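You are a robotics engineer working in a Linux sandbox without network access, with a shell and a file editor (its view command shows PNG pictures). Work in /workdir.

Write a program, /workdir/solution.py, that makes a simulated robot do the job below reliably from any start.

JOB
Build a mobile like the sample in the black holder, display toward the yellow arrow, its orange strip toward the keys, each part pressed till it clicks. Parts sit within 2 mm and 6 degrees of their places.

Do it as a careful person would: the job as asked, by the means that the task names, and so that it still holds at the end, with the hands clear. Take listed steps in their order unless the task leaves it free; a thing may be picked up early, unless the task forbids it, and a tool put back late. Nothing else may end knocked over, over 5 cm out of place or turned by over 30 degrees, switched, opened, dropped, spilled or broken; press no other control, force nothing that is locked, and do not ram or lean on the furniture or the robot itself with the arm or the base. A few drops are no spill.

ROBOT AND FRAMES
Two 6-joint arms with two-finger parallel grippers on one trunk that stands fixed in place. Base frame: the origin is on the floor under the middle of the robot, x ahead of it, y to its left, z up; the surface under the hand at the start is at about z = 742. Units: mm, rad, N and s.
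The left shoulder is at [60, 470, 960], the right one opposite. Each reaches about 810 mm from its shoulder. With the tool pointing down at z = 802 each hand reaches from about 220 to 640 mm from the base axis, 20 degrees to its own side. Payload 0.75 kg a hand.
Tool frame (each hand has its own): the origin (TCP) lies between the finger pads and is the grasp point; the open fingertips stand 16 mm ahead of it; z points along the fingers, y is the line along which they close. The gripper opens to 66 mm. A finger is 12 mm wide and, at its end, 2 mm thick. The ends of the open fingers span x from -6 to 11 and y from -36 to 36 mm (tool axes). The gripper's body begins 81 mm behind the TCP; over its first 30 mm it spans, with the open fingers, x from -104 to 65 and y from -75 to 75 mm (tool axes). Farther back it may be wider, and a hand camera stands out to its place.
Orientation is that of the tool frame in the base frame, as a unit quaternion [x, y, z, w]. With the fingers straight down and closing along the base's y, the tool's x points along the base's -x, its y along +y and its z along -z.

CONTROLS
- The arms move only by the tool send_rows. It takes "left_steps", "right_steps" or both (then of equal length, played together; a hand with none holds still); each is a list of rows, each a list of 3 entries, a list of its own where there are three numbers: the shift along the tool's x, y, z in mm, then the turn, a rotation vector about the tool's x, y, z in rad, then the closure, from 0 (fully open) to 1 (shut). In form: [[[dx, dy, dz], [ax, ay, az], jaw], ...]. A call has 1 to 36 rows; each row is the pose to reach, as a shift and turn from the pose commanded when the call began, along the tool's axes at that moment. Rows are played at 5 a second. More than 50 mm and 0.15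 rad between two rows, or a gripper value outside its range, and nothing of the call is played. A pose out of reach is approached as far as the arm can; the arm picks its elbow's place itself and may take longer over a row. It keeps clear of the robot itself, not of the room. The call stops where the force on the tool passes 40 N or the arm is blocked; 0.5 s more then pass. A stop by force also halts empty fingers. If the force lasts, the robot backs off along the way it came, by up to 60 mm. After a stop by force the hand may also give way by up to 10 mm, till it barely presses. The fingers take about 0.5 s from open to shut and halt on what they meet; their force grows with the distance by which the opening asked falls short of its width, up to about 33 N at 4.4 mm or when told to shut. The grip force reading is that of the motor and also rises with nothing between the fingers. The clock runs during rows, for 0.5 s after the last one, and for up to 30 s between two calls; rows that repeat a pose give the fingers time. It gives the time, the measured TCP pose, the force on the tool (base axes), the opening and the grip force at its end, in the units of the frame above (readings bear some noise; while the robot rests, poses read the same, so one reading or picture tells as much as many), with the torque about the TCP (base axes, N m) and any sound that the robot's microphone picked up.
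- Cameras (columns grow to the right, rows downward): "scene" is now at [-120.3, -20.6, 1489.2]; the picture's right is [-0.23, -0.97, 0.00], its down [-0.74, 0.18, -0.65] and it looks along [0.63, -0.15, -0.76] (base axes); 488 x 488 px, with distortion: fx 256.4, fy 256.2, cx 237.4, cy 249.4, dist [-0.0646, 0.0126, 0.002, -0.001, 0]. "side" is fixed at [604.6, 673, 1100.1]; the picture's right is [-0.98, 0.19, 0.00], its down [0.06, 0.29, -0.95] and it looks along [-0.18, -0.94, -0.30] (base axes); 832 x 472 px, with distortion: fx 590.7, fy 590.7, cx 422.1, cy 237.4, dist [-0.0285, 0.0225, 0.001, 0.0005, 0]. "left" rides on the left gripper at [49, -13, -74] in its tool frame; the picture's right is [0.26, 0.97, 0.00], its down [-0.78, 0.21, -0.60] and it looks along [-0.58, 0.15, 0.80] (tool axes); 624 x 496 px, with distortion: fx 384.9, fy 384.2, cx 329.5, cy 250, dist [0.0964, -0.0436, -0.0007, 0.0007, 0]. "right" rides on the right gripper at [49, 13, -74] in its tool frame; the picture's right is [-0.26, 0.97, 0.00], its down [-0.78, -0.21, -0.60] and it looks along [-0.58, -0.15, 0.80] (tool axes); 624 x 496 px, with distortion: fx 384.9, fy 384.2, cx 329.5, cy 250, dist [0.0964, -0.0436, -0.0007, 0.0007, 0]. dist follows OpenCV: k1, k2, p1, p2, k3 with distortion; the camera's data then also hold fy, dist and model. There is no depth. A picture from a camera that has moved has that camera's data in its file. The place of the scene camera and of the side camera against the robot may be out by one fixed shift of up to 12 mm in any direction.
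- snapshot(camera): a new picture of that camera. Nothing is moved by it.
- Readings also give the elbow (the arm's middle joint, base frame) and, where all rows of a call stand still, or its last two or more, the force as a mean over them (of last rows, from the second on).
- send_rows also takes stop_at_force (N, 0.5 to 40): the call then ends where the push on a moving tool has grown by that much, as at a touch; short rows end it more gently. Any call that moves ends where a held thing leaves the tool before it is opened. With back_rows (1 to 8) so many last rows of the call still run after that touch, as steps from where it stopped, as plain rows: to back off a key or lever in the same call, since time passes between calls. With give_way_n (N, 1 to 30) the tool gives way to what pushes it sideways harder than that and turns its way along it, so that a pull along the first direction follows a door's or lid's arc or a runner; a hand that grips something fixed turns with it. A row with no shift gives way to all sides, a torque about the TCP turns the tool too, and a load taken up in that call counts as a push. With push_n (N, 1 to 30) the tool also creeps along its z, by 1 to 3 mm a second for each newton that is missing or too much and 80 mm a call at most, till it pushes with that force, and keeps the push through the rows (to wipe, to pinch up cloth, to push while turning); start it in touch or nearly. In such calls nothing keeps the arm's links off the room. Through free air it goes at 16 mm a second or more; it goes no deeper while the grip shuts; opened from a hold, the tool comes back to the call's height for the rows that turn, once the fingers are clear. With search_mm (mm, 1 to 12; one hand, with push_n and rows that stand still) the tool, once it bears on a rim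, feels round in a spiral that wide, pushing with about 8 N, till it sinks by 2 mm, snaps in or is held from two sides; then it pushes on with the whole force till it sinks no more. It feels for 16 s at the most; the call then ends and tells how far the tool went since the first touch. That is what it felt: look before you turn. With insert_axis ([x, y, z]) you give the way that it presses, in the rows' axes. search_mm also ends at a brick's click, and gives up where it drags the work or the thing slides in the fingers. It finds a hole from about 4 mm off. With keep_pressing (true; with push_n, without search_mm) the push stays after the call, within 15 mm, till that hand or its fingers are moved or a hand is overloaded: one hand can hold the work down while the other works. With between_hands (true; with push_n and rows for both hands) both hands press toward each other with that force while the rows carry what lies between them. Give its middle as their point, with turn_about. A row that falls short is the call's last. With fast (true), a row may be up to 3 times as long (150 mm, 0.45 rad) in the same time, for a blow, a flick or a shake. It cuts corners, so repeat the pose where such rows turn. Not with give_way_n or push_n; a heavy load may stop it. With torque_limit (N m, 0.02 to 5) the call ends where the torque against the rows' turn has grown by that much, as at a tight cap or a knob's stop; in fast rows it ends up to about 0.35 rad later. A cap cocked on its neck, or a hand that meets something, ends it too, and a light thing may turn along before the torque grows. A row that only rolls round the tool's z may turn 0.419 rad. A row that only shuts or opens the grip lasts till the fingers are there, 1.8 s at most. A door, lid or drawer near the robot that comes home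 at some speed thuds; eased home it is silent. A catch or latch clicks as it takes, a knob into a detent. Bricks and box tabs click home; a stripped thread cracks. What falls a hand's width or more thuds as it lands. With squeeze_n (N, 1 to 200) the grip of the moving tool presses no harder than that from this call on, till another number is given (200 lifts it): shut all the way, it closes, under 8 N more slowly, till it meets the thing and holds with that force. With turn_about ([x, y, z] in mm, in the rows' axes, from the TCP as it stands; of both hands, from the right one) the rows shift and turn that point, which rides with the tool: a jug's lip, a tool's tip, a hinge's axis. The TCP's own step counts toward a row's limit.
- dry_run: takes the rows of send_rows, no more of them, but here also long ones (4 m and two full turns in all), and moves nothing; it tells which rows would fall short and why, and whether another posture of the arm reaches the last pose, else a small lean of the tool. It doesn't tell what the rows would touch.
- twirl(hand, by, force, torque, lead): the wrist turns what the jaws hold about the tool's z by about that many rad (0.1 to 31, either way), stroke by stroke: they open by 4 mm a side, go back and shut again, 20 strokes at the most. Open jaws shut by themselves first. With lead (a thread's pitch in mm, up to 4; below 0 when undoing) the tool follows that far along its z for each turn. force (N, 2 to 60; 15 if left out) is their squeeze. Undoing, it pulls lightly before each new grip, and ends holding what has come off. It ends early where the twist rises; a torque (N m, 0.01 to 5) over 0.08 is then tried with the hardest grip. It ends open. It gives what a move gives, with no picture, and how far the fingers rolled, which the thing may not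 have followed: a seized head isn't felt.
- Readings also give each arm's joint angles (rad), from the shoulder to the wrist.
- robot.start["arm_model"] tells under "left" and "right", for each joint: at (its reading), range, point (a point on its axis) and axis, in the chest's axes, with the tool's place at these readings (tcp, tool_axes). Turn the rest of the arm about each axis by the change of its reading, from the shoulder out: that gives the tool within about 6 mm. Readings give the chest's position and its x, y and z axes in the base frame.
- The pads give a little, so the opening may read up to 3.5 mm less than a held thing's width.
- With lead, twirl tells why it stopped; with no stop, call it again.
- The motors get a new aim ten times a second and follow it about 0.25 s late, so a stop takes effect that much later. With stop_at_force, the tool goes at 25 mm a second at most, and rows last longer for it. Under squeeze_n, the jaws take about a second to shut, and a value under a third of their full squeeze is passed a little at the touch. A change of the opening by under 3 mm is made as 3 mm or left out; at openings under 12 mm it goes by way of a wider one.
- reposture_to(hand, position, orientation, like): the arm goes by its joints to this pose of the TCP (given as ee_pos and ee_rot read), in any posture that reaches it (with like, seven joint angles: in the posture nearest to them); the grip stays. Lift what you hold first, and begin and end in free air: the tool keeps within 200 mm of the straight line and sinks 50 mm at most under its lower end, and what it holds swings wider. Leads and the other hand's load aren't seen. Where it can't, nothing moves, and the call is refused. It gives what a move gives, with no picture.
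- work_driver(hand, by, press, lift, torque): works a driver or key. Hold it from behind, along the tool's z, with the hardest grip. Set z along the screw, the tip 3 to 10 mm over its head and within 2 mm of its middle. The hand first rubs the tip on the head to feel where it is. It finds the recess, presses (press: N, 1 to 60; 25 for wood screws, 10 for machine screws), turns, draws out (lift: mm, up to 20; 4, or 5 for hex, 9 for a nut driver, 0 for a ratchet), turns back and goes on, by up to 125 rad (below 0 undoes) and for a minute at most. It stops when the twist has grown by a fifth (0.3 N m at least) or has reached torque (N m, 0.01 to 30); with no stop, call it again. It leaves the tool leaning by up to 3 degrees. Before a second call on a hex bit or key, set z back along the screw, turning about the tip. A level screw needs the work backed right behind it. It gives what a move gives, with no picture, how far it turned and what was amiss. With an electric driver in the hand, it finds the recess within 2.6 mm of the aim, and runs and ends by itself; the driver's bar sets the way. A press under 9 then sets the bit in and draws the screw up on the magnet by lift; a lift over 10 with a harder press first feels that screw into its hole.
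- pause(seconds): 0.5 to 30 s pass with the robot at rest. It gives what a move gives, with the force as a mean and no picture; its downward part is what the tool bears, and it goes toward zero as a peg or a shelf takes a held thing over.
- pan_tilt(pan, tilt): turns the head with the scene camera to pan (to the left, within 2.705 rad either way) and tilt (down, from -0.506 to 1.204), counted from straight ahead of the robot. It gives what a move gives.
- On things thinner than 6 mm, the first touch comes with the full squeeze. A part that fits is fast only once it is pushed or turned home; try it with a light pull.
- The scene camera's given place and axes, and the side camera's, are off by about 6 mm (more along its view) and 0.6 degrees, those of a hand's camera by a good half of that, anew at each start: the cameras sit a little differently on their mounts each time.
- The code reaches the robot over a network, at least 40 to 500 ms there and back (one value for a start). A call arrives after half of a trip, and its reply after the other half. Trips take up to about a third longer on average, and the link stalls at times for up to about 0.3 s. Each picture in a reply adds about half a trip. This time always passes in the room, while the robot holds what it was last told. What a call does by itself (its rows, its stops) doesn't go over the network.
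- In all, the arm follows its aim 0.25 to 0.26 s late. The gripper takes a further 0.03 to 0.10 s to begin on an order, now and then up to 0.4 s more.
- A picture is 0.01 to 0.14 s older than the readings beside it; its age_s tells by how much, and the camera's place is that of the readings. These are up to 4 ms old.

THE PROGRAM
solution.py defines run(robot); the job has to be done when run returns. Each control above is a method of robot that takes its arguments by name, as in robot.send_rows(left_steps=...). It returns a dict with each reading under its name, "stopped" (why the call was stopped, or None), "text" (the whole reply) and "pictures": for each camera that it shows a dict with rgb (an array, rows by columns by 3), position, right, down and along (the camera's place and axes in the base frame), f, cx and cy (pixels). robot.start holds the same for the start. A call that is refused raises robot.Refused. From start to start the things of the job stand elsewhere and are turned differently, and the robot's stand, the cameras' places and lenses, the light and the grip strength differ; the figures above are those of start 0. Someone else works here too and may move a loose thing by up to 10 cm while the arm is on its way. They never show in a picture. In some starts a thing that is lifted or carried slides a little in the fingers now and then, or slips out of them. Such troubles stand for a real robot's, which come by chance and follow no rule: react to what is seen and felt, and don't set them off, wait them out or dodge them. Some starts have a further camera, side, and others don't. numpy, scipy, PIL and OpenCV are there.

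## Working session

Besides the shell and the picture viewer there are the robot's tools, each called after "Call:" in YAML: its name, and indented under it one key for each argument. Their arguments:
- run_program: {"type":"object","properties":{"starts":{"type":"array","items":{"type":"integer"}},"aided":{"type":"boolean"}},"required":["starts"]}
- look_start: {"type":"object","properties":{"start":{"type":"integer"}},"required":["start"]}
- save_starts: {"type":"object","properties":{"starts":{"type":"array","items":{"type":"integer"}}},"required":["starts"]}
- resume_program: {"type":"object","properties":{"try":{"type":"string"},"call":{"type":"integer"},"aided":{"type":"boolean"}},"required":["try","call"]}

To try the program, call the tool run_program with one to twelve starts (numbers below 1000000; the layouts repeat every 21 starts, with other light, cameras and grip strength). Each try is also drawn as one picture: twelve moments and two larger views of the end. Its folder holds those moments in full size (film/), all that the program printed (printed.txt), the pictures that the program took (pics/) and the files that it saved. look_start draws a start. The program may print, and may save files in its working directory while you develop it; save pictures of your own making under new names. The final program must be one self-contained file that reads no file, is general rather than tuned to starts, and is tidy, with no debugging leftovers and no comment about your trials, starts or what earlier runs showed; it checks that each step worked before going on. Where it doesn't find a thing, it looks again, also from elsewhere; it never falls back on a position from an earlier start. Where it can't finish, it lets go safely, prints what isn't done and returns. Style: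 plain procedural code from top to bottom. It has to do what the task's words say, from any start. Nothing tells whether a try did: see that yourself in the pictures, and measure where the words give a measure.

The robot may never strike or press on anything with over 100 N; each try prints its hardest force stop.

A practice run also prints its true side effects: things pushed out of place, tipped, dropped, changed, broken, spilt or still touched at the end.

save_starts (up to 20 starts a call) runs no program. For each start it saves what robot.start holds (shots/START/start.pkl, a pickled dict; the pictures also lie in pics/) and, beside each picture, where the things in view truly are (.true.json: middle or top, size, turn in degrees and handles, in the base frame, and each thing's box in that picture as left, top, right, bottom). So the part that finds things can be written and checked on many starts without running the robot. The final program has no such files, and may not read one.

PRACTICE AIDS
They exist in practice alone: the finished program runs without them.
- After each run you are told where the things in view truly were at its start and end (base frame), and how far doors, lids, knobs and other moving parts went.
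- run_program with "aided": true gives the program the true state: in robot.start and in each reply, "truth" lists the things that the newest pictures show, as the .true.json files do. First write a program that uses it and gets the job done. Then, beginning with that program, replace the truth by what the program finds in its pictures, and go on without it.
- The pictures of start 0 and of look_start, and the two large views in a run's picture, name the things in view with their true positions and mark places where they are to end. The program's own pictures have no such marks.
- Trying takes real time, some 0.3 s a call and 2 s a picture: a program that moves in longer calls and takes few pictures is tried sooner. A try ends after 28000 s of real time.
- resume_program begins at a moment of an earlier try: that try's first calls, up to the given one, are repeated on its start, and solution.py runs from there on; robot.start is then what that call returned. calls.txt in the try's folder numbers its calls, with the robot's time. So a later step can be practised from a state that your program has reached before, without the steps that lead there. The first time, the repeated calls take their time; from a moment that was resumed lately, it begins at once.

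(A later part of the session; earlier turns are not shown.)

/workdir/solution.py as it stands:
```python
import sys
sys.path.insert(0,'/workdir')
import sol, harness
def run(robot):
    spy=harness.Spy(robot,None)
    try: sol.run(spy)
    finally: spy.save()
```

```bash
cd /workdir && cat src/d_map.py src/e_motion.py
```

```text
# ---------------------------------------------------------------- map and calibration

PIXEL_NOISE = {"holder": 1.8, "body": 0.4, "display": 0.7, "cover": 0.7, "cap": 0.4, "fingers": 0.8}
ERROR_SPREAD = np.array([0.06] * 6 + [5.0] * 3 + [0.008] * 3)


def new_place(job, pose, height, play=(100, 100, 0.15, 1)):
    """A spot where a thing lies level at this height above the mat, or with no height as high and tilted as the pose.

    Its x, y, z and yaw are refined by the calibration, which expects them to be right within the play.
    """
    guess = np.r_[pose[:2, 3], pose[2, 3] - job.mat_z if height is None else height, yaw_of(pose)]
    place = Record(index=len(job.places), numbers=guess + (0, 0, job.mat_z, 0), guess=guess, height=height,
                   play=np.array(play, float), tilt=np.eye(4))
    if height is None:
        place.play[2], place.tilt = 10, np.linalg.inv(pose_of(place)) @ pose
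    job.places.append(place)
    return place


def pose_of(place):
    return frame(place.numbers[:3], Z * place.numbers[3]) @ place.tilt


def new_sighting(view, fit, kind, place):
    """Six weighted equations for the pose in which a picture shows a place (or, with none, the fingers)."""
    ray = np.linalg.inv(fit.pose)[:3, 3]
    noise = np.diag([0.08 + 0.0006 * np.linalg.norm(ray)] * 3 + [0.005, 0.005, 0.002])
    noise = np.c_[noise, np.r_[0.004 * ray, 0, 0, 0]]
    equations = fit.evidence / PIXEL_NOISE[kind]
    spread = equations[:, :6] @ noise
    equations = np.linalg.solve(np.linalg.cholesky(np.eye(6) + spread @ spread.T), equations)
    return Record(arm=view.arm, joints=view.joints, pose=fit.pose, equations=equations, place=place, misfit=0.0)


def misfits(arm, sightings, errors, numbers):
    tools = forward(arm.hand, np.array([one.joints for one in sightings]) + errors[:6])
    things = frame(numbers[:, :3], numbers[:, 3:] * Z)
    things = np.array([things[one.place.index] @ one.place.tilt if one.place else tool
                       for one, tool in zip(sightings, tools)])
    cameras = tools @ arm.mount @ frame(errors[6:9], errors[9:])
    steps = step_between(cameras @ np.array([one.pose for one in sightings]), things)
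    equations = np.array([one.equations for one in sightings])
    return (equations[..., :6] @ steps[..., None])[..., 0] - equations[..., 6]


def calibrate(job, rounds=3):
    """Adjust the arms' errors, the mat's height and all places to all sightings so far."""
    arms = list(job.arms.values())
    first_place = 12 * len(arms) + 1
    total = first_place + 4 * len(job.places)
    spread = np.concatenate([ERROR_SPREAD] * len(arms) + [[1.5]] + [place.play for place in job.places])
    for _ in range(rounds):
        numbers = np.array([place.numbers for place in job.places] + [np.zeros(4)])
        off = np.concatenate([arm.errors for arm in arms] + [[job.mat_z - MAT_Z]]
                             + [place.numbers - place.guess - (0, 0, job.mat_z, 0) for place in job.places])
        expected = np.c_[np.eye(total), off]
        expected[first_place + 2::4, first_place - 1] = -1
        blocks = [expected / spread[:, None]]
        for order, arm in enumerate(arms):
            sightings = [one for one in job.sightings if one.arm is arm]
            if not sightings:
                continue
            now = misfits(arm, sightings, arm.errors, numbers)
            slopes = np.stack([misfits(arm, sightings, arm.errors + nudge[:12], numbers + nudge[12:]) - now
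                               for nudge in np.eye(16) * 1e-5], -1) / 1e-5
            for one, miss, slope in zip(sightings, now, slopes):
                one.misfit = np.linalg.norm(miss)
                block = np.zeros((6, total + 1))
                block[:, 12 * order:12 * order + 12], block[:, -1] = slope[:, :12], miss
                if one.place:
                    block[:, first_place + 4 * one.place.index + np.arange(4)] = slope[:, 12:]
                blocks.append(block / np.hypot(1, one.misfit / 4))
        system = np.vstack(blocks)
        normal = system.T @ system
        step = -np.linalg.solve(normal[:-1, :-1], normal[:-1, -1])
        for order, arm in enumerate(arms):
            arm.errors = arm.errors + step[12 * order:12 * order + 12]
        job.mat_z += step[first_place - 1]
        for place, change in zip(job.places, step[first_place:].reshape(-1, 4)):
            place.numbers = place.numbers + change


# ---------------------------------------------------------------- room to move

JOINT_RANGE = np.array([(-2.5, 2.5), (-1.75, 0.9), (0.25, 2.6), (-1.5, 1.5), (0.3, 2.1), (-2.92, 2.92)])
GRIPPER_POINTS = np.vstack([lattice((-18, -76, -100), (24, 76, -70), (2, 11, 2)),  # finger rail
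                            lattice((-115, -24, -135), (-25, 24, -90), (6, 3, 2)),  # bracket
                            lattice((36, -28, -100), (65, 28, -66), (2, 4, 2)),  # camera
                            lattice((-40, -40, -215), (40, 40, -140), (3, 3, 3))])  # wrist
FINGER_POINTS = np.array([(x, y, z) for z, low, high, thick in ((16, -2.5, 9.2, 2.5), (12, -3, 10, 4), (8, -4, 11, 6),
                                                                (0, -5, 13, 9), (-20, -12, 20, 16), (-50, -22, 33, 27))
                          for x in (low, (low + high) / 2, high) for y in (0, thick)])


def box(pose, low, high):
    return np.linalg.inv(pose @ frame(np.add(low, high) / 2)), np.subtract(high, low) / 2


def part_boxes(part):
    """The room a part takes, with the body's fixed key and the holder's brackets."""
    pose, (width, length, height) = pose_of(part.place), SIZES[part.kind]
    boxes = [box(pose, (-width / 2, -length / 2, 0), (width / 2, length / 2, height))]
    if part.kind == "body":
        boxes += [box(pose, (-7.5, -5.7, 0), (7.5, 5.7, 14))]
    if part.kind == "holder":
        boxes += [box(pose, (x, y, 0), (x + 22, y + 25, 22)) for x in (-34.5, 12.5) for y in (-72, 47)]
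    return boxes


def furniture(job):
    """Boxes for the robot's deck and, once the holder is known, for the sample's stand, the wall and the cartons."""
    boxes = [box(np.eye(4), (-400, -700, 775), (187, 700, 840))]
    if job.holder.place:
        holder = pose_of(job.holder.place)
        slope = holder @ frame((0, 150, 0), X * np.radians(52))
        boxes += [box(slope, (-48, 0, -90), (48, 178, 3)), box(slope, (-30, 28, 0), (30, 170, 18)),
                  box(holder, (-900, 345, 0), (900, 900, 900)), box(holder, (415, 200, 0), (900, 345, 170))]
    return boxes


def obstacles(job, without=None):
    """Boxes for what lies on the mat."""
    boxes = [one for part in [job.holder, *job.parts.values()] if part.place and part is not without
             for one in part_boxes(part)]
    if job.rest and not (without and without.place is job.rest):
        boxes += [box(pose_of(job.rest), (-40, -15, -REST_HEIGHT), (40, 15, 0))]
    return boxes


def gaps(points, boxes):
    """Each point's distance from the nearest box; below 0 inside one."""
    poses, halves = np.array([one[0] for one in boxes]), np.array([one[1] for one in boxes])
    beyond = abs(points @ poses[:, :3, :3].transpose(0, 2, 1) + poses[:, None, :3, 3]) - halves[:, None]
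    return (np.linalg.norm(beyond.clip(0), axis=2) + beyond.max(2).clip(None, 0)).min(0)


def gap(points, boxes):
    return gaps(np.atleast_2d(points), boxes).min()


def hand_points(tool, width):
    fingers = FINGER_POINTS + Y * width / 2
    return moved(tool, np.vstack([GRIPPER_POINTS, fingers, fingers * (1, -1, 1)]))


def part_points(part, pose, low=0.0, high=1.0):
    """Points all over a part, at two shares of its height."""
    return moved(pose, lattice((-0.5, -0.5, low), (0.5, 0.5, high), (5, 9, 2)) * SIZES[part.kind])


def tool_pose(point, heading, lean, held=TIP):
    """Tool pose that puts its point held at the given point, camera side toward the heading.

    With lean above 0 the fingers point toward the heading, and the camera looks more from above.
    """
    return frame(point, Z * heading) @ frame(turn=Y * -lean) @ frame(turn=X * np.pi) @ frame(-np.asarray(held))


def joints_for(arm, tool):
    """The joint readings at which the tool truly has this pose."""
    return inverse(arm.hand, tool) - arm.errors[:6]


def within_range(joints):
    return ((joints > JOINT_RANGE[:, 0]) & (joints < JOINT_RANGE[:, 1])).all()


def tool_now(arm):
    return true_tool(arm, arm.joints)


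def raised(pose, height):
    return frame(Z * height) @ pose


# ---------------------------------------------------------------- motion

FRICTION = np.array([3.5, 10, 10, 2.5, 1.5, 5.5]) / 1000
COMPLIANCE = np.array([4.0, 4.0, 3.8, 12, 9, 12]) * 1e-6
FINE_JOINTS = [1, 3, 4, 5]
HOVER = 35.0


class Trouble(Exception):
    """A step did not work out; the text says which."""


def sag(joints):
    """How far the joints come to rest below their command under the arm's weight."""
    upper, fore = np.cos(joints[1]), np.cos(joints[1] + joints[2])
    return np.array([0, 16 + 23 * upper - 11 * fore, 23 * fore - 12, 0, 0, 0]) / 1000


def strain(arm):
    """How far the shoulder's command lies below where it has got to."""
    return (inverse(arm.hand, arm.command) + sag(arm.joints) - arm.joints)[1]


def take_reading(job, reply):
    job.clicks += reply["text"].count("snap")
    for arm in job.arms.values():
        arm.joints, arm.width = inverse(arm.hand, read_pose(reply, arm.hand)), reply[arm.hand + "_width"]


def anchor(job, arm):
    """Give the arm an absolute command, so that later rows count from a known pose."""
    arm.command = forward(arm.hand, arm.joints - sag(arm.joints))
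    take_reading(job, job.robot.reposture_to(hand=arm.hand, position=arm.command[:3, 3].tolist(),
                                             orientation=Rotation.from_matrix(arm.command[:3, :3]).as_quat().tolist()))


def play(job, arm, waypoints, pace=40.0, rest=0):
    """Command the joints through these waypoints, at most pace mm a row, and hold the last for rest rows."""
    poses, joints = [], inverse(arm.hand, arm.command)
    for waypoint in waypoints:
        for count in range(1, 200):
            leg = forward(arm.hand, np.linspace(joints, waypoint, count + 1))
            shifts, turns = np.linalg.norm(step_between(leg[:-1], leg[1:]).reshape(-1, 2, 3), axis=2).max(0)
            if shifts < pace and turns < 0.14:
                break
        poses.extend(leg[1:])
        joints = waypoint
    poses += poses[-1:] * rest
    for chunk in np.array_split(np.array(poses), (len(poses) + 19) // 20):
        rows = [[step[:3].tolist(), step[3:].tolist(), arm.jaw] for step in step_between(arm.command, chunk)]
        reply = job.robot.send_rows(**{arm.hand + "_steps": rows})
        take_reading(job, reply)
        arm.command = chunk[-1]
        job.robot.note("state", (arm.hand, tool_now(arm), arm.joints, inverse(arm.hand, arm.command), arm.load and arm.load.pose))  # dev
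        if reply["stopped"]:
            anchor(job, arm)
        if arm.load and arm.width < EMPTY:
            part, arm.load = arm.load.part, None
            job.lost_at[part.name] = np.r_[tool_now(arm)[:2, 3], job.mat_z]
            raise Trouble(f"the {part.name} slipped out of the fingers")
        if reply["stopped"]:
            raise Trouble(f"the {arm.hand} arm was stopped: {reply['stopped']}")


def drive(job, arm, waypoints, **options):
    """Go through these joint readings, allowing for sag and friction; the slack is taken up first."""
    commands = []
    for before, joints in zip([arm.joints, *waypoints], waypoints):
        way = np.clip((joints - before) / 0.002, -1, 1)
        commands += [stop - sag(stop) + way * FRICTION for stop in ([joints] if commands else [before, joints])]
    play(job, arm, commands, **options)


def travel(job, arm, goal, **options):
    """Go to these joint readings, lifting the arm at the shoulder wherever it would pass too low."""
    tall, low = furniture(job)[:3], obstacles(job) or furniture(job)

    def room(joints):
        tool = true_tool(arm, joints)
        points = hand_points(tool, OPEN)
        if arm.load:
            points = np.vstack([points, part_points(arm.load.part, tool @ arm.load.pose)])
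        return min(points[:, 2].min() - job.mat_z - 8, gap(points, tall) - 8, gap(points, low))

    span = abs(goal - arm.joints) / (0.06, 0.06, 0.1, 0.13, 0.13, 0.13)
    path = np.linspace(arm.joints, goal, int(span.max()) + 2)
    wanted = np.interp(range(len(path)), [0, 0.9, len(path) - 1.9, len(path) - 1], [-99, 22, 22, -99])
    lifts = np.array([next((lift for lift in np.arange(0, 0.6, 0.015) if room(joints - lift * np.eye(6)[1]) > least), 0.6)
                      for joints, least in zip(path, wanted)])
    stops = np.arange(len(path))
    path[:, 1] -= (lifts - 0.05 * abs(stops - stops[:, None])).max(1)
    drive(job, arm, [*path, goal], **options)


def move_to(job, arm, tool, rest=1):
    """Go a short way, slowly and straight, to this true tool pose."""
    drive(job, arm, [joints_for(arm, tool)], pace=12, rest=rest)


def withdraw(job, arm):
    """Rise from the work; empty fingers open once they are clear of it."""
    start = tool_now(arm)
    if not arm.load:
        move_to(job, arm, raised(start, 14), rest=0)
        arm.jaw = 0.0
    move_to(job, arm, raised(start, HOVER), rest=2)


def set_opening(job, arm, width):
    """Move the fingers, with the strain off the shoulder so that the hand stays where it is."""
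    arm.jaw = float(np.clip(1 - width / OPEN, 0, 1))
    play(job, arm, [inverse(arm.hand, arm.command) - np.eye(6)[1] * (strain(arm) - 0.002)], rest=3)


def point_slopes(arm, point):
    """How a point of the tool (3 rows) and the tool's yaw (1 row) change with each joint."""
    tools = true_tool(arm, arm.joints + np.vstack([np.zeros(6), 1e-5 * np.eye(6)])) @ frame(point)
    turns = Rotation.from_matrix(tools[1:, :3, :3] @ tools[0, :3, :3].T).as_rotvec()
    return np.vstack([(tools[1:, :3, 3] - tools[0, :3, 3]).T, turns[:, 2]]) / 1e-5


def miss_of(arm, tool, point):
    """The shift and yaw that would bring a point of the tool to where this pose has it."""
    now = tool_now(arm)
    return np.r_[moved(tool, point) - moved(now, point), yaw_of(tool @ np.linalg.inv(now))]


def fine_step(arm, point, change):
    """Joint steps for a small shift and yaw. Waist and elbow stick too much for them and are left out."""
    step = np.zeros(6)
    step[FINE_JOINTS] = np.linalg.solve(point_slopes(arm, point)[:, FINE_JOINTS], change)
    return step


def lower(job, arm, tool, point, tolerance):
    """Lower a point of the tool the last millimetres to where this pose has it, or till the hand bears on something.

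    The shoulder never turns back, as it would jump. Gives what is still missing.
    """
    touch = max(strain(arm), FRICTION[1]) + 0.01
    for _ in range(10):
        miss = miss_of(arm, tool, point)
        low = miss[2] > -0.5
        if strain(arm) > touch or (low and np.hypot(*miss[:2]) < tolerance and abs(miss[3]) < 0.015):
            break
        miss[2] = 0 if low else max(miss[2], -5)
        step = fine_step(arm, point, miss * (0.8, 0.8, 0.7, 1))
        step[1] = min(0, 0.002 - strain(arm)) if low else max(step[1], 0)
        play(job, arm, [inverse(arm.hand, arm.command) + step], rest=1)
    return miss_of(arm, tool, point)


def push(job, arm, point, forces):
    """Bear down with a point of the tool that is in touch, through these forces (N), a row each."""
    torques = -point_slopes(arm, point)[2]
    slack = np.clip(torques / 100, -1, 1) * FRICTION * (1, 0.7, 0.3, 1, 1, 1)
    play(job, arm, [arm.joints - sag(arm.joints) + slack + COMPLIANCE * torques * force for force in forces], rest=1)


def slide(job, arm, tool, point, tolerance):
    """Slide a point of the tool that bears on something to where this pose has it."""
    for _ in range(6):
        miss = miss_of(arm, tool, point) * (1, 1, 0, 1)
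        if np.hypot(*miss[:2]) < tolerance and abs(miss[3]) < 0.012:
            break
        play(job, arm, [inverse(arm.hand, arm.command) + fine_step(arm, point, miss)], rest=1)


def park(job, arm):
    side = np.sign(SHOULDER[arm.hand][1])
    goal = joints_for(arm, tool_pose((330, 400 * side, 990), np.pi, 0))
    if abs(goal - arm.joints).max() > 0.1:
        travel(job, arm, goal)


def go_to(job, arm, joints):
    """Bring this arm to rest at these joint readings, with the other one out of its way."""
    for other in job.arms.values():
        if other is not arm:
            park(job, other)
    arm.jaw = arm.jaw if arm.load else 0.0
    travel(job, arm, joints, rest=2)
```

```bash
cd /workdir && cat src/f_survey.py
```

```text
# ---------------------------------------------------------------- finding the parts

LOOSE_PLAY = (10, 10, 20, 0.1, 0.1, 0.1)
CLOSE_PLAY = (2, 2, 1, 0.01, 0.01, 0.03)
CLEAR_RAY = np.array([0, -0.27, 0.963])


def new_part(name):
    """A part's state: where it lies (None if unknown or held), and the last picture that showed it there."""
    return Record(name=name, kind="cap" if name in KEY_PLACES else name, place=None, seen=None, seated=False,
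                  presses=0, setbacks=0)


def look(job, arm):
    return new_view(arm, job.robot.snapshot(camera=arm.hand)["pictures"][arm.hand])


def sightings_of(job, arm):
    return [one for one in job.sightings if one.arm is arm and one.place]


def sight_fingers(job, view):
    """Tie the camera to the open fingertips."""
    arm = view.arm
    fit = fit_edges(view, finger_edges(arm), np.linalg.inv(true_mount(arm)), (4, 4, 4, 0.01, 0.01, 0.01),
                    (7, 3, 1, 1), masked=False)
    if fit.share > 0.8:
        job.sightings.append(new_sighting(view, fit, "fingers", None))
        calibrate(job)


def sight_load(job, view):
    """Measure how the held part sits in the fingers, and take it out of the picture."""
    arm, load = view.arm, view.arm.load
    if load.part.kind == "cap":
        tool = true_tool(arm, view.joints)
        match = seek_cap(view, tool @ load.pose, load.part.name)
        pose, load.sure = np.linalg.inv(tool) @ match.pose, match.score > 0.7
        job.robot.note("load", (load.part.name, match.score, step_between(load.pose, pose)))  # dev
    else:
        kind = load.part.kind
        fit = fit_edges(view_for(view, kind), EDGES[kind], np.linalg.inv(true_mount(arm)) @ load.pose,
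                        (2, 2, 2, 0.05, 0.05, 0.05), (4, 3, 2, 1, 1))
        pose, load.sure = fit and true_mount(arm) @ fit.pose, fit and fit.share > LEAST_SHARE[kind] - 0.1
        job.robot.note("load", (load.part.name, fit and fit.share, fit and step_between(load.pose, pose)))  # dev
    if load.sure:
        load.pose = pose
    mask_out(view, part_points(load.part, load.pose, -0.2, 1.2))


def on_bench(job, point):
    """Whether a point lies where loose parts can be."""
    if not job.holder.place:
        return True
    x, y, _ = moved(np.linalg.inv(pose_of(job.holder.place)), point)
    return abs(x) < 430 and -230 < y < 345 and point[0] > 150


def blocked(job, view, point):
    """Whether the sample's stand or the robot's deck lies between the camera and the point."""
    return gap(np.linspace(point, true_camera(view)[:3, 3], 30), furniture(job)[:3]) < 3


def cap_in_sight(view, part, pose):
    pose = np.linalg.inv(true_camera(view)) @ pose
    return np.linalg.norm(pose[:3, 3]) < 350 and in_sight(view, part_points(part, pose, 1)).all()


def cap_evidence(view, pose, seat, match):
    """A matched cap as equations for the pose, in the camera's frame, of the thing that has it at this seat."""
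    points = np.array([(x, y, CAP_SIZE[2]) for x in (-4, 4) for y in (-3, 3)] * 2)
    normals = np.repeat(np.eye(2), 4, axis=0)
    pixels, slopes = pixel_slopes(view, pose, points + seat, normals)
    target = project(view, moved(np.linalg.inv(true_camera(view)) @ match.pose, points))
    return np.c_[slopes, ((target - pixels) * normals).sum(1)]


def joint_fit(pose, evidence):
    return Record(pose=pose, evidence=np.linalg.qr(np.vstack(evidence), mode="r")[:6])


def find_phone(job, view):
    """A fit of the body in the holder, by its own marks and those of the parts seated on it, or None."""
    body, camera = pose_of(job.parts["body"].place), true_camera(view)
    screen = EDGES["display"] + np.r_[SEATS["display"], np.zeros(7)]
    plain = in_sight(view_for(view, "display"), moved(np.linalg.inv(camera) @ body, screen[:, :3]))
    edges = np.vstack([EDGES["body"], screen[plain & job.parts["display"].seated]])
    points = moved(body, edges[:, :3])
    rays = (camera[:3, 3] - points) / (camera[2, 3] - points[:, 2:])
    boxes = obstacles(job, job.holder)
    edges = edges[np.all([gaps(points + rise * rays, boxes) > 0.7 for rise in (1, 3, 5, 7, 9)], axis=0)]
    pose, evidence = np.linalg.inv(camera) @ body, []
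    fit = fit_edges(view, edges, pose, CLOSE_PLAY, (2, 1, 1)) if len(edges) else None
    job.robot.note("phone", fit and (fit.share, fit.used.sum()))  # dev
    if fit and fit.share > 0.8:
        pose, evidence = fit.pose, [fit.evidence]
    for key, seat in KEY_PLACES.items():
        guess = camera @ pose @ frame(seat)
        if job.parts[key].seated and cap_in_sight(view, job.parts[key], guess):
            match = fit_cap(view, guess, key)
            job.robot.note("seated", (key, match.score, step_between(guess, match.pose)))  # dev
            if match.score > 0.88:
                evidence.append(cap_evidence(view, pose, seat, match))
                job.parts[key].seen = view
    return joint_fit(pose, evidence) if evidence else None


def may_be_keypad(job, pose):
    """The body's empty keypad and orange strip can pass for a display that is turned round."""
    body = job.parts["body"]
    if not body.place:
        return True
    offset = step_between(pose_of(body.place), pose)
    return np.hypot(*offset[:2]) < 20 and abs(offset[5]) > 2.7


def search_part(job, view, part, centre, size):
    """Search a square of the mat for one of the large parts."""
    camera, edges = true_camera(view), EDGES[part.kind]
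    lost = part.name in job.lost_at
    heights = (-20, 0, 20) if len(sightings_of(job, view.arm)) < 3 else (-10, 0, 10, 22) if lost else (0,)
    guesses = [search_edges(view, edges, centre + Z * height, size) for height in heights]
    fits = [fit_edges(view, edges, np.linalg.inv(camera) @ guess, LOOSE_PLAY, (8, 4, 2, 1, 1)) for guess in guesses]
    least = LEAST_SHARE[part.kind]
    fits = [fit for fit in fits if fit and fit.share > least and fit.seen > least * (0.65 if part.place else 0.88)]
    fits = [fit for fit in fits for pose in [camera @ fit.pose]
            if pose[2, 2] > (0.85 if lost else 0.97) and on_bench(job, pose[:3, 3]) and not blocked(job, view, pose[:3, 3])
            and not (part.kind == "display" and may_be_keypad(job, pose))]
    return max(fits, key=lambda fit: fit.seen, default=None)


def find_large(job, view, part):
    """A fit of the holder or of the loose body, display or cover in this picture, or None."""
    camera, view = true_camera(view), view_for(view, part.kind)
    if not part.place:
        ray = camera[:3, :3] @ CLEAR_RAY
        level = job.mat_z + REST_HEIGHT * (part.kind == "display")
        return search_part(job, view, part, camera[:3, 3] + ray * (level - camera[2, 3]) / ray[2], 500)
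    guess, edges = np.linalg.inv(camera) @ pose_of(part.place), EDGES[part.kind]
    if in_sight(view, moved(guess, edges[:, :3])).mean() < 0.45:
        return None
    fit = fit_edges(view, edges, guess, CLOSE_PLAY, (3, 2, 1, 1))
    job.robot.note("large", (part.name, fit and fit.share))  # dev
    if fit and fit.share > LEAST_SHARE[part.kind]:
        return fit
    return search_part(job, view, part, part.place.numbers[:3], 260)


def find_caps(job, view, caps):
    """Fits of those of these keycaps that can be read in this picture, by key."""
    camera, matches = true_camera(view), {}
    for part in caps:
        if part.place and cap_in_sight(view, part, pose_of(part.place)):
            match = seek_cap(view, pose_of(part.place), part.name)
            job.robot.note("known", (part.name, match.score, step_between(pose_of(part.place), match.pose), distance(camera, match.pose)))  # dev
            if match.score > 0.85:
                matches[part.name] = match
    open_keys = [part.name for part in caps if part.name not in matches]
    taken = [one for part in (job.holder, job.parts["body"]) if part.place for one in part_boxes(part)]
    taken += [box(match.pose, (-7, -7, -5), (7, 7, 9)) for match in matches.values()]
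    for spot in cap_spots(view, job.mat_z) if open_keys else []:
        if (np.linalg.norm(spot - camera[:3, 3]) < 350 and on_bench(job, spot) and not blocked(job, view, spot)
                and (not taken or gap(spot, taken) > 0)):
            match = read_cap(view, spot)
            if match.score > 0.87 and match.lead > 0.025 and match.key in open_keys:
                matches[match.key] = match
    poses = {key: np.linalg.inv(camera) @ match.pose for key, match in matches.items()}
    return {key: joint_fit(pose, [cap_evidence(view, pose, 0, matches[key])]) for key, pose in poses.items()}


def place_seen(job, view, fit, part):
    """A new place for a part that this fit shows: on the mat, on the display's rest, or wherever it has fallen."""
    pose = true_camera(view) @ fit.pose
    height = pose[2, 3] - job.mat_z
    if part.name in job.lost_at and (height > 2.5 or pose[2, 2] < 0.999):
        return new_place(job, pose, None)
    return new_place(job, pose, REST_HEIGHT * (part.kind == "display" and (not job.rest or height > REST_HEIGHT / 2)))


def observe(job, arm):
    """Take a picture and enter what it shows into the map; a part that lies elsewhere now gets a new place."""
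    view, body = look(job, arm), job.parts["body"]
    if arm.load:
        sight_load(job, view)
    elif arm.width > OPEN - 1 and sum(one.arm is arm and not one.place for one in job.sightings) < 2:
        sight_fingers(job, view)
    loose = [part for part in job.parts.values() if not part.seated and (part.place or not arm.load)]
    found = [(part, find_large(job, view, part)) for part in loose if part.kind != "cap"]
    if body.seated:
        found += [(body, find_phone(job, view))]
    elif not body.place or body.place.height == 0:
        found += [(job.holder, find_large(job, view, job.holder))]
    if len(sightings_of(job, arm)) >= 2:
        caps = find_caps(job, view, [part for part in loose if part.kind == "cap"])
        found += [(job.parts[key], fit) for key, fit in caps.items()]
    entries = [(part, fit, new_sighting(view, fit, part.kind, part.place or place_seen(job, view, fit, part)))
               for part, fit in found if fit]
    job.sightings += [sighting for _, _, sighting in entries]
    calibrate(job, 5 if len(sightings_of(job, arm)) < 25 else 2)
    strays = [entry for entry in entries if entry[2].misfit > 9 and not entry[0].seated]
    for part, fit, sighting in strays:
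        sighting.place = place_seen(job, view, fit, part)
    if strays:
        calibrate(job)
    for part, _, sighting in entries:
        if sighting.misfit > 9:
            job.sightings = [one for one in job.sightings if one is not sighting]
        else:
            part.place, part.seen = sighting.place, view
            job.rest = part.place if part.place.height == REST_HEIGHT else job.rest
    job.robot.note("observe", ([(part.name, round(sighting.misfit, 1)) for part, _, sighting in entries], [e[0].name for e in strays], arm.errors, job.mat_z, {p.name: p.place.numbers for p in job.parts.values() if p.place}))  # dev
    return view


def view_joints(job, arm, point, reach, novelty=0.0):
    """Joint readings for a steep look at the point from reach mm, or None.

    With novelty, wrist postures that the calibration has not seen yet are preferred.
    """
    known = np.array([one.joints for one in sightings_of(job, arm)] + [np.full(6, 9.0)])
    boxes, choices = furniture(job), []
    for heading in np.radians(np.arange(0, 360, 15)):
        for lean in np.radians((-10, 5, 18, 32)):
            tool = tool_pose(point, heading, lean, moved(true_mount(arm), CLEAR_RAY * reach))
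            joints = joints_for(arm, tool)
            points = hand_points(tool, OPEN)
            if within_range(joints) and joints[2] > 0.45 and min(gap(points, boxes), points[:, 2].min() - job.mat_z) > 40:
                fresh = np.linalg.norm((known - joints) * (1, 1, 1, 2, 2, 0.7), axis=1).min()
                cost = 3 * (lean - 0.3) ** 2 + 0.1 * abs(joints - arm.joints).max() - novelty * min(fresh, 1.5)
                choices.append((cost, joints))
    return min(choices, key=lambda choice: choice[0])[1] if choices else None


def look_at(job, arm, point, reach, novelty=0.0):
    joints = view_joints(job, arm, point, reach, novelty)
    if joints is None:
        return None
    go_to(job, arm, joints)
    return observe(job, arm)


def nearest_arm(job, point):
    return min(job.arms.values(), key=lambda arm: np.linalg.norm(np.subtract(SHOULDER[arm.hand], point)))


def find_holder(job):
    for x, y in ((450, 0), (450, -70), (430, 70), (520, 0), (370, 0), (450, -150), (430, 150)):
        for arm in job.arms.values():
            look_at(job, arm, (x, y, job.mat_z), 340, 0.5)
            if job.holder.place:
                return
    raise Trouble("the holder was not found")


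def calibrate_arm(job, arm):
    """Look at the holder and its surroundings in varied postures."""
    for reach in (320, 300, 260, 230, 200, 280, 250, 300):
        look_at(job, arm, job.holder.place.numbers[:3], reach, 1.0)
        if len({one.joints.tobytes() for one in sightings_of(job, arm)}) >= 5:
            return
    raise Trouble(f"the {arm.hand} camera did not see enough to calibrate its arm")


def survey(job, wanted, about):
    """Look over the mat, nearest to the given point first, till the wanted parts all have a place."""
    grid = moved(pose_of(job.holder.place),
                 [(x, y, 0) for x in np.arange(-380, 381, 40) for y in np.arange(-180, 301, 40)])
    grid = grid[(grid[:, 0] > 200) & (gaps(grid, furniture(job)) > 10)]
    looks = np.zeros(len(grid))
    while any(not part.place for part in wanted) and looks.min() < 3:
        busy = min(job.arms.values(), key=lambda arm: abs(tool_now(arm)[1, 3]))
        crossing = np.array([nearest_arm(job, point) is not busy for point in grid])
        index = np.argmin(np.linalg.norm(grid - about, axis=1) + 150 * crossing + 1000 * looks)
        outward = (grid[index] - about) / max(np.linalg.norm(grid[index] - about), 100) * 50
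        view = look_at(job, nearest_arm(job, grid[index]), grid[index] + outward, 290, 0.5)
        covered = np.arange(len(grid)) == index
        if view:
            camera = true_camera(view)
            covered |= np.all([in_sight(view, moved(np.linalg.inv(camera), grid + offset))
                               for offset in (25 * X, -25 * X, 25 * Y, -25 * Y)]
                              + [np.linalg.norm(grid - camera[:3, 3], axis=1) < 335], axis=0)
        looks += covered
```

```bash
cd /workdir && cat src/g_assemble.py; cat harness.py build.py
```

```text
# ---------------------------------------------------------------- choosing grips

GRIP_SPOTS = {"body": [(0, y, 1.8) for y in (0, -18, 18, -34, 34)], "display": [(0, 0, 1.7)], "cap": [(0, 0, 3.6)],
              "cover": [(0, y, 1.2) for y in (13.8, -10, 34, -30)]}
PRESS_SPOT = {"display": (0, 0, 4), "cap": (0, 0, 6.6), "cover": (0, 13.8, 5)}
PROUD = {"body": 0.0, "display": 1.0, "cap": 1.2, "cover": 1.0}
DETOUR = 0.5
HEADINGS = np.arange(4) * np.pi / 2
LEANS = np.radians((-48, -44, -38, -32, -26, -20, -14, -8, -3, 3, 8, 14, 20, 26, 32, 37, 41))
SKEWS = (0, -0.2, 0.2, -0.42, 0.42)
TIGHT_SPOTS = [(np.linspace(-0.55, 0.55, 23), (0, 0, 0), 11)] + [(SKEWS, (x, 0, z), 7) for z in (0, 1.7) for x in (0, -4, 4)]


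def lowest_corner(lean):
    return TIP - X * np.sign(lean) * 5.85


def tip_pose(point, heading, lean):
    """Tool pose with the fingertips' lowest corner at the point's height, their bearing part right over it."""
    inward = 5.85 * max(0.0, 1 - abs(lean) / 0.61)
    held = lowest_corner(lean) + X * np.sign(lean) * inward
    return tool_pose(np.add(point, Z * inward * np.sin(abs(lean))), heading, lean, held)


def grips(part, skews=(0.0,), shift=(0, 0, 0), spare=12):
    """Ways to hold a part: the tool's pose in the part's frame, the opening, and how much less sure the hold is.

    A skewed grip turns the part square as it shuts. The shift counts along the fingertips' edge, across it and up.
    After setbacks with the part, chance has a say in the cost, so that other grips get tried.
    """
    width, length, _ = SIZES[part.kind]
    spots, chance = GRIP_SPOTS[part.kind], np.random.default_rng(part.setbacks)
    return [Record(tool=tip_pose(moved(frame(spot, Z * heading), shift), heading + skew, lean), heading=heading,
                   skew=skew, lean=lean, opening=min(OPEN, across + spare),
                   cost=2 * (lean - 0.1) ** 2 + 3 * abs(skew) + 0.012 * abs(spot[1] - spots[0][1])
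                   + 0.3 * np.linalg.norm(shift) + 0.1 * (12 - spare) + chance.uniform(0, 0.5 * part.setbacks))
            for heading, side in zip(HEADINGS, (length, width) * 2) for skew in skews
            for across in [side / np.cos(skew) + 11.7 * np.tan(abs(skew))] if across < OPEN - 3.5
            for spot in spots for lean in LEANS]


def work_cost(job, arm, tool, opening, tall, low=None):
    """How awkward it is to work in this pose and above it; infinite where the arm or the fingers don't get there."""
    joints = joints_for(arm, tool)
    if not within_range(joints):
        return np.inf
    above, points = joints_for(arm, raised(tool, HOVER)), hand_points(tool, opening)
    headroom, room = gap(points, tall), gap(points, low) if low else np.inf
    if not within_range(above) or headroom < 2.5 or room < 1 or points[:, 2].min() < job.mat_z + 0.3:
        return np.inf
    elbow = min(joints[2], above[2])
    return (4 * max(0, 0.95 - elbow) ** 2 + 15 * max(0, 0.45 - elbow) + max(0, 0.7 - joints[4]) ** 2
            + 1 / room + (6 / headroom) ** 2)


def ranked(options):
    return sorted((option for option in options if option[0] < np.inf), key=lambda option: option[0])


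def seat_of(job, part):
    base = job.holder if part.kind == "body" else job.parts["body"]
    return pose_of(base.place) @ frame(SEATS[part.name])


def seat_grips(job, part):
    """Cost, arm and grip of each way to hold the part in its seat, the best first."""
    seat, tall = seat_of(job, part), furniture(job)
    ways = ranked((grip.cost + work_cost(job, arm, seat @ grip.tool, grip.opening, tall), arm, grip)
                  for arm in job.arms.values() for grip in grips(part) if -0.5 < grip.lean < 0.67)
    if not ways:
        raise Trouble(f"no grip reaches the seat of the {part.name}")
    return ways


def on_mat(job, points):
    """Whether these points lie well within the mat and ahead of the robot's deck."""
    x, y, _ = moved(np.linalg.inv(pose_of(job.holder.place)), points).T
    return abs(x).max() < 255 and y.min() > -190 and points[:, 0].min() > 230


def free_spots(job, part):
    """Cost and pose of free spots on the mat, first those from which one grip takes the part to its seat."""
    tall, low, holder = furniture(job), obstacles(job, part), pose_of(job.holder.place)
    ends = list({(arm.hand, grip.heading, grip.cost // 0.3): (cost, arm, grip)
                 for cost, arm, grip in seat_grips(job, part)[::-1]}.values())
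    spots = []
    for x, y, yaw in np.random.default_rng(0).uniform((-220, -150, 0), (220, 130, 2 * np.pi), (8000, 3)):
        pose = holder @ frame((x, y, 0), Z * yaw)
        points = part_points(part, pose)
        room = gap(points, low + tall)
        if room > 10 and on_mat(job, points):
            onward = min(cost + work_cost(job, arm, pose @ grip.tool, grip.opening, tall, low) for cost, arm, grip in ends)
            spots.append((min(onward, 9) + 3 / room + np.hypot(x, y) / 1000, pose))
        if len(spots) == 300:
            break
    return ranked(spots)


def pick_grips(job, part):
    """Cost, arm and grip of each way to pick the part up, the best first; in a tight spot, of less sure ways."""
    pose, tall, low = pose_of(part.place), furniture(job), obstacles(job, part)
    ways = []
    for choice in [(SKEWS,), *TIGHT_SPOTS]:
        ways = ranked(ways + [(grip.cost + work_cost(job, arm, pose @ grip.tool, grip.opening, tall, low), arm, grip)
                              for grip in grips(part, *choice) for arm in job.arms.values()])
        if ways and ways[0][0] < 3:
            break
    if not ways:
        raise Trouble(f"no grip reaches the {part.name}")
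    return ways


def plan_move(job, part):
    """Arm and grip to pick the part up with, and whether they also serve at its seat."""
    pose, tall, low = pose_of(part.place), furniture(job), obstacles(job, part)
    starts, ends = pick_grips(job, part), seat_grips(job, part)
    plans = ranked((cost + work_cost(job, arm, pose @ grip.tool, grip.opening, tall, low), arm, grip, True)
                   for cost, arm, grip in ends)
    if not plans or plans[0][0] > starts[0][0] + ends[0][0] + DETOUR:
        spots = free_spots(job, part)[:60]
        plans += [(cost + onward + work_cost(job, arm, spot @ grip.tool, grip.opening, tall, low) + DETOUR, arm, grip, False)
                  for cost, arm, grip in starts[:50] for onward, spot in spots]
    return ranked(plans + [(99, *starts[0][1:], False)])[0][1:]


# ---------------------------------------------------------------- handling

def hover(job, arm, tool):
    """Go above this tool pose and look."""
    go_to(job, arm, joints_for(arm, raised(tool, HOVER)))
    return observe(job, arm)


def look_closely(job, arm, part, tool):
    """Go above the part for a tool pose given in its frame. Tells whether it still lies where it was thought to."""
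    expected = pose_of(part.place)
    above = hover(job, arm, expected @ tool)
    others = (look_at(job, arm, expected[:3, 3], reach, 0.5) for reach in (170, 230))
    if part.seen is not above and not any(view and part.seen is view for view in others):
        part.place, job.lost_at[part.name] = None, expected[:3, 3]
        return False
    change = step_between(expected, pose_of(part.place))
    if np.linalg.norm(change[:3]) > 8 or np.linalg.norm(change[3:]) > 0.2:
        return False
    if part.seen is not above:
        go_to(job, arm, joints_for(arm, raised(pose_of(part.place) @ tool, HOVER)))
    return True


def unsettle(job, part):
    """A part that was touched may have shifted, so its next sighting starts afresh."""
    play = (0.7, 0.7, 0.15, 0.007) if part.seated else (100, 100, part.place.play[2], 1)
    part.place = new_place(job, pose_of(part.place), part.place.height, play)


def pick_up(job, part, arm, grip):
    """Grip the part and lift it. Tells whether it was still there to be taken."""
    if not look_closely(job, arm, part, grip.tool):
        return False
    pose = pose_of(part.place)
    tool = pose @ grip.tool
    if gap(hand_points(tool, grip.opening), obstacles(job, part)) < 0.3:
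        raise Trouble(f"something is in the fingers' way at the {part.name}")
    arm.jaw = 1 - grip.opening / OPEN
    move_to(job, arm, raised(tool, 9), rest=2)
    miss = lower(job, arm, tool, TIP, 1.0)
    unsettle(job, part)
    if miss[2] < -1 or np.hypot(*miss[:2]) > 2.5:
        raise Trouble(f"the fingers did not get down to the {part.name}")
    held = np.linalg.inv(tool_now(arm)) @ pose @ frame(turn=Z * grip.skew)
    held[1, 3] = 0.0
    set_opening(job, arm, 0)
    job.robot.note("grip", (part.name, miss, miss_of(arm, tool, TIP), arm.width, grip.opening))  # dev
    if arm.width < EMPTY:
        raise Trouble(f"the fingers missed the {part.name}")
    arm.load, part.place = Record(part=part, pose=held, sure=False), None
    withdraw(job, arm)
    return True


def let_go(job, arm, height, height_play):
    """Open the fingers a little over the part, which then lies at this height above the mat, and rise."""
    load, opening = arm.load, min(OPEN, arm.width + 7)
    pose = tool_now(arm) @ load.pose
    set_opening(job, arm, opening)
    if arm.width < opening - 2:
        set_opening(job, arm, 0)
        raise Trouble(f"the fingers had no room to let go of the {load.part.name}")
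    arm.load, load.part.place = None, new_place(job, pose, height, (100, 100, height_play, 1))
    withdraw(job, arm)


def touch_down(job, arm, tool, point, tolerance):
    """Lower a point of the tool till it bears lightly about where this pose has it."""
    lower(job, arm, raised(tool, -1), point, tolerance)
    push(job, arm, point, (4,))


def put_aside(job, arm):
    """Lay the held part on a free spot of the mat."""
    for _ in range(3):
        tall, low, held = furniture(job), obstacles(job), np.linalg.inv(arm.load.pose)
        spots = ranked((cost + work_cost(job, arm, spot @ held, min(OPEN, arm.width + 14), tall, low), spot)
                       for cost, spot in free_spots(job, arm.load.part))
        if not spots:
            raise Trouble(f"there is no free spot for the {arm.load.part.name}")
        pose = spots[0][1]
        hover(job, arm, pose @ held)
        if gap(part_points(arm.load.part, pose), obstacles(job)) > 8:
            break
    tool, middle = pose @ np.linalg.inv(arm.load.pose), arm.load.pose[:3, 3]
    move_to(job, arm, raised(tool, 7))
    lower(job, arm, raised(tool, -0.5), middle, 3.0)
    let_go(job, arm, 0.0, 0.15)


def set_in(job, arm):
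    """Lay the held part into its seat. Tells whether it got there; if not it is still held."""
    load, part, clicks = arm.load, arm.load.part, job.clicks
    hover(job, arm, seat_of(job, part) @ np.linalg.inv(load.pose))
    if not load.sure:
        return False
    pose = raised(seat_of(job, part), PROUD[part.kind])
    tool, middle, boxes = pose @ np.linalg.inv(load.pose), load.pose[:3, 3], obstacles(job)
    fall = next((height for height in np.arange(0, 8, 0.25)
                 if gap(hand_points(raised(tool, height), arm.width + 7), boxes) > 0.8), 8)
    move_to(job, arm, raised(tool, fall + 8))
    if fall:
        miss = lower(job, arm, raised(tool, fall), middle, 0.6)
    else:
        for _ in range(3):
            touch_down(job, arm, tool, middle, 0.8)
            slide(job, arm, tool, middle, 0.3)
            miss = miss_of(arm, tool, middle)
            if miss[2] > -1.6:
                break
    job.robot.note("set_in", (part.name, fall, miss, step_between(pose, tool_now(arm) @ load.pose)))  # dev
    if part.kind != "body":
        unsettle(job, job.parts["body"])
    if job.clicks == clicks and (np.hypot(*miss[:2]) > 1.2 or miss[2] < -1.6 or (fall and miss[2] > 0.9)):
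        withdraw(job, arm)
        return False
    let_go(job, arm, pose[2, 3] - job.mat_z, 0.3)
    part.presses = 0
    return True


def move_part(job, part):
    """Take a loose part to its seat, or to a spot where it can be gripped better."""
    arm, grip, direct = plan_move(job, part)
    job.robot.note("plan", (part.name, arm.hand, direct, grip.heading, grip.cost, step_of(grip.tool), pose_of(part.place)))  # dev
    if not pick_up(job, part, arm, grip):
        return
    if not direct:
        put_aside(job, arm)
    elif not any(set_in(job, arm) for _ in range(4)):
        raise Trouble(f"the {part.name} did not go into its seat")


def in_seat(job, part):
    """Whether the part lies near enough to its seat to be eased in and pressed."""
    offset = step_between(seat_of(job, part), pose_of(part.place))
    return np.hypot(*offset[:2]) < 4 and abs(offset[2]) < 4 and abs(offset[5]) < 0.25


def press(job, part):
    """Press a part that lies in its seat till it clicks, with the corner of the shut fingertips."""
    seat, tall = seat_of(job, part), furniture(job)
    options = ranked((work_cost(job, arm, seat @ tool, OPEN, tall) + 2 * (lean - 0.1) ** 2
                      + 0.5 * abs(joints_for(arm, seat @ tool) - arm.joints).max(), arm, tool, lowest_corner(lean))
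                     for arm in job.arms.values() for heading in HEADINGS for lean in LEANS if 0.1 < abs(lean) < 0.67
                     for tool in [tool_pose(PRESS_SPOT[part.kind], heading, lean, lowest_corner(lean))])
    _, arm, tool, corner = options[0]
    if not look_closely(job, arm, part, tool) or not in_seat(job, part):
        return
    pose, seat, clicks = pose_of(part.place), seat_of(job, part), job.clicks
    job.robot.note("lies", (part.name, part.presses, step_between(seat, pose)))  # dev
    part.presses += 1
    arm.jaw = 1.0
    move_to(job, arm, raised(pose @ tool, 7), rest=3)
    touch_down(job, arm, pose @ tool, corner, 0.6)
    job.robot.note("touch", (part.name, miss_of(arm, pose @ tool, corner)))  # dev
    if np.hypot(*step_between(seat, pose)[:2]) > 0.6:
        slide(job, arm, seat @ np.linalg.inv(pose) @ tool_now(arm), corner, 0.35)
    else:
        slide(job, arm, seat @ tool, corner, 1.0)
    for forces in ((10, 16), (20, 24), (28, 32)):
        push(job, arm, corner, forces)
        job.robot.note("push", (part.name, forces, miss_of(arm, seat @ tool, corner), job.clicks - clicks))  # dev
        if job.clicks > clicks:
            break
    unsettle(job, part)
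    unsettle(job, job.parts["body"])
    withdraw(job, arm)


def check_body(job, body):
    """The body has no catch: it is home when it lies flat between the holder's brackets."""
    _, arm, grip = min(seat_grips(job, body), key=lambda way: distance(tool_now(way[1]), seat_of(job, body)))
    if look_closely(job, arm, body, grip.tool):
        offset = step_between(seat_of(job, body), pose_of(body.place))
        job.robot.note("lies", (body.name, 0, offset))  # dev
        body.seated = np.hypot(*offset[:2]) < 1.5 and abs(offset[2]) < 1 and abs(offset[5]) < 0.025
        body.presses = MOST_PRESSES


# ---------------------------------------------------------------- the job

MOST_PRESSES, MOST_SETBACKS = 3, 8
STAGES = (["body"], ["display"], list(KEY_PLACES), ["cover"])


def recover(job):
    """Get each hand empty and clear of the work, as it may not be after a step that went wrong."""
    for arm in job.arms.values():
        points = hand_points(tool_now(arm), arm.width)
        if min(points[:, 2].min() - job.mat_z, gap(points, obstacles(job) + furniture(job)[:1])) < 12:
            if not arm.load and arm.width > EMPTY:
                set_opening(job, arm, arm.width + 4)
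            withdraw(job, arm)
        if arm.load:
            put_aside(job, arm)


def next_step(job, part):
    if not part.place:
        survey(job, [part], job.lost_at.get(part.name, job.holder.place.numbers[:3]))
        if not part.place:
            part.setbacks += MOST_SETBACKS // 2
    elif not in_seat(job, part) or part.presses >= MOST_PRESSES:
        move_part(job, part)
    elif part.kind == "body":
        check_body(job, part)
    else:
        press(job, part)


def fit_part(job, part):
    """Work on one part, a step at a time as its state asks, till it is home or has had too many setbacks."""
    clicks, part.setbacks = job.clicks, 0
    for _ in range(30):
        job.robot.tag = part.name  # dev
        try:
            recover(job)
            next_step(job, part)
        except Trouble as trouble:
            print(f"{part.name}: {trouble}")
            part.setbacks += 1
        if job.clicks > clicks and part.place and in_seat(job, part):
            part.seated = True
        if part.seated or part.setbacks >= MOST_SETBACKS:
            return


def run(robot):
    job = Record(robot=robot, arms={hand: new_arm(robot.start, hand) for hand in SHOULDER}, places=[], sightings=[],
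                 mat_z=MAT_Z, holder=new_part("holder"), parts={name: new_part(name) for name in SEATS}, rest=None,
                 clicks=0, lost_at={})
    job = robot.resumed(job)  # dev
    try:
        for arm in job.arms.values():
            anchor(job, arm)
        if not job.holder.place:  # dev-block
            find_holder(job)
            for arm in job.arms.values():
                calibrate_arm(job, arm)
            survey(job, job.parts.values(), job.holder.place.numbers[:3])
        for stage in STAGES:
            parts = [job.parts[name] for name in stage]
            for part in parts * 2:
                if not part.seated:
                    robot.checkpoint(job, part.name)  # dev
                    fit_part(job, part)
            if not all(part.seated for part in parts):
                raise Trouble("the next parts cannot go on")
    except Trouble as trouble:
        print(f"Stopped: {trouble}. Not fitted:", ", ".join(part.name for part in job.parts.values() if not part.seated))
    try:
        recover(job)
        for arm in job.arms.values():
            park(job, arm)
    except Trouble as trouble:
        print(f"The hands are not clear: {trouble}")
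# dev only: logs every call of the program
import pickle, time, numpy as np
class Spy:
    def __init__(s,robot,ck=None): s._r=robot; s.start=robot.start; s.Refused=robot.Refused; s.log=[('start',{},robot.start,'')]; s.tag=''; s.t0=time.time(); s.ck=ck; s.n=0
    def __getattr__(s,n):
        f=getattr(s._r,n)
        def call(**k):
            r=f(**k); s.n+=1; s.log.append((n,k,r,s.tag)); return r
        return call
    def note(s,n,x): s.log.append((n,{'n':s.n},pickle.loads(pickle.dumps(x)),s.tag))
    def resumed(s,job):
        if not s.ck: return job
        job=pickle.load(open('/workdir/runs/'+s.ck,'rb')); job.robot=s; s.n=job.n
        import sol; sol.take_reading(job,{**s.start,'text':''}) if 'left_ee_pos' in s.start else None
        return job
    def checkpoint(s,job,name):
        name={'*':'star','#':'hash'}.get(name,name); parts=[job.holder,*job.parts.values()]; seen=[p.seen for p in parts]
        for p in parts: p.seen=None
        job.robot=None; job.n=s.n; pickle.dump(job,open(f'ck_{name}.pkl','wb')); job.robot=s
        for p,v in zip(parts,seen): p.seen=v
        s.note('checkpoint',name); s.job=job
    def save(s):
        if 'job' in s.__dict__: s.checkpoint(s.job,'last')
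        pickle.dump(s.log,open('log.pkl','wb')); print('calls',s.n,'real %.0fs cpu %.0fs'%(time.time()-s.t0,time.process_time()))
import glob,re,sys,shutil
def source(): return ''.join(open(f).read() for f in sorted(glob.glob('/workdir/src/*.py'))).rstrip()+'\n'
def final():
    out=[]; indent=None
    for line in source().split('\n'):
        depth=len(line)-len(line.lstrip())
        if indent is not None and depth<=indent: indent=None
        if line.endswith('# dev-block'): indent=depth; continue
        if line.endswith('# dev'): continue
        out.append(line[4:] if indent is not None else line)
    return '\n'.join(out)
def dev(ck=None):
    open('/workdir/sol.py','w').write(source())
    open('/workdir/solution.py','w').write(f'''import sys
sys.path.insert(0,'/workdir')
import sol, harness
def run(robot):
    spy=harness.Spy(robot,{ck!r})
    try: sol.run(spy)
    finally: spy.save()
''')
if __name__=='__main__':
    if sys.argv[1:]==['final']: open('/workdir/solution.py','w').write(final())
    else: dev(*sys.argv[1:])
```

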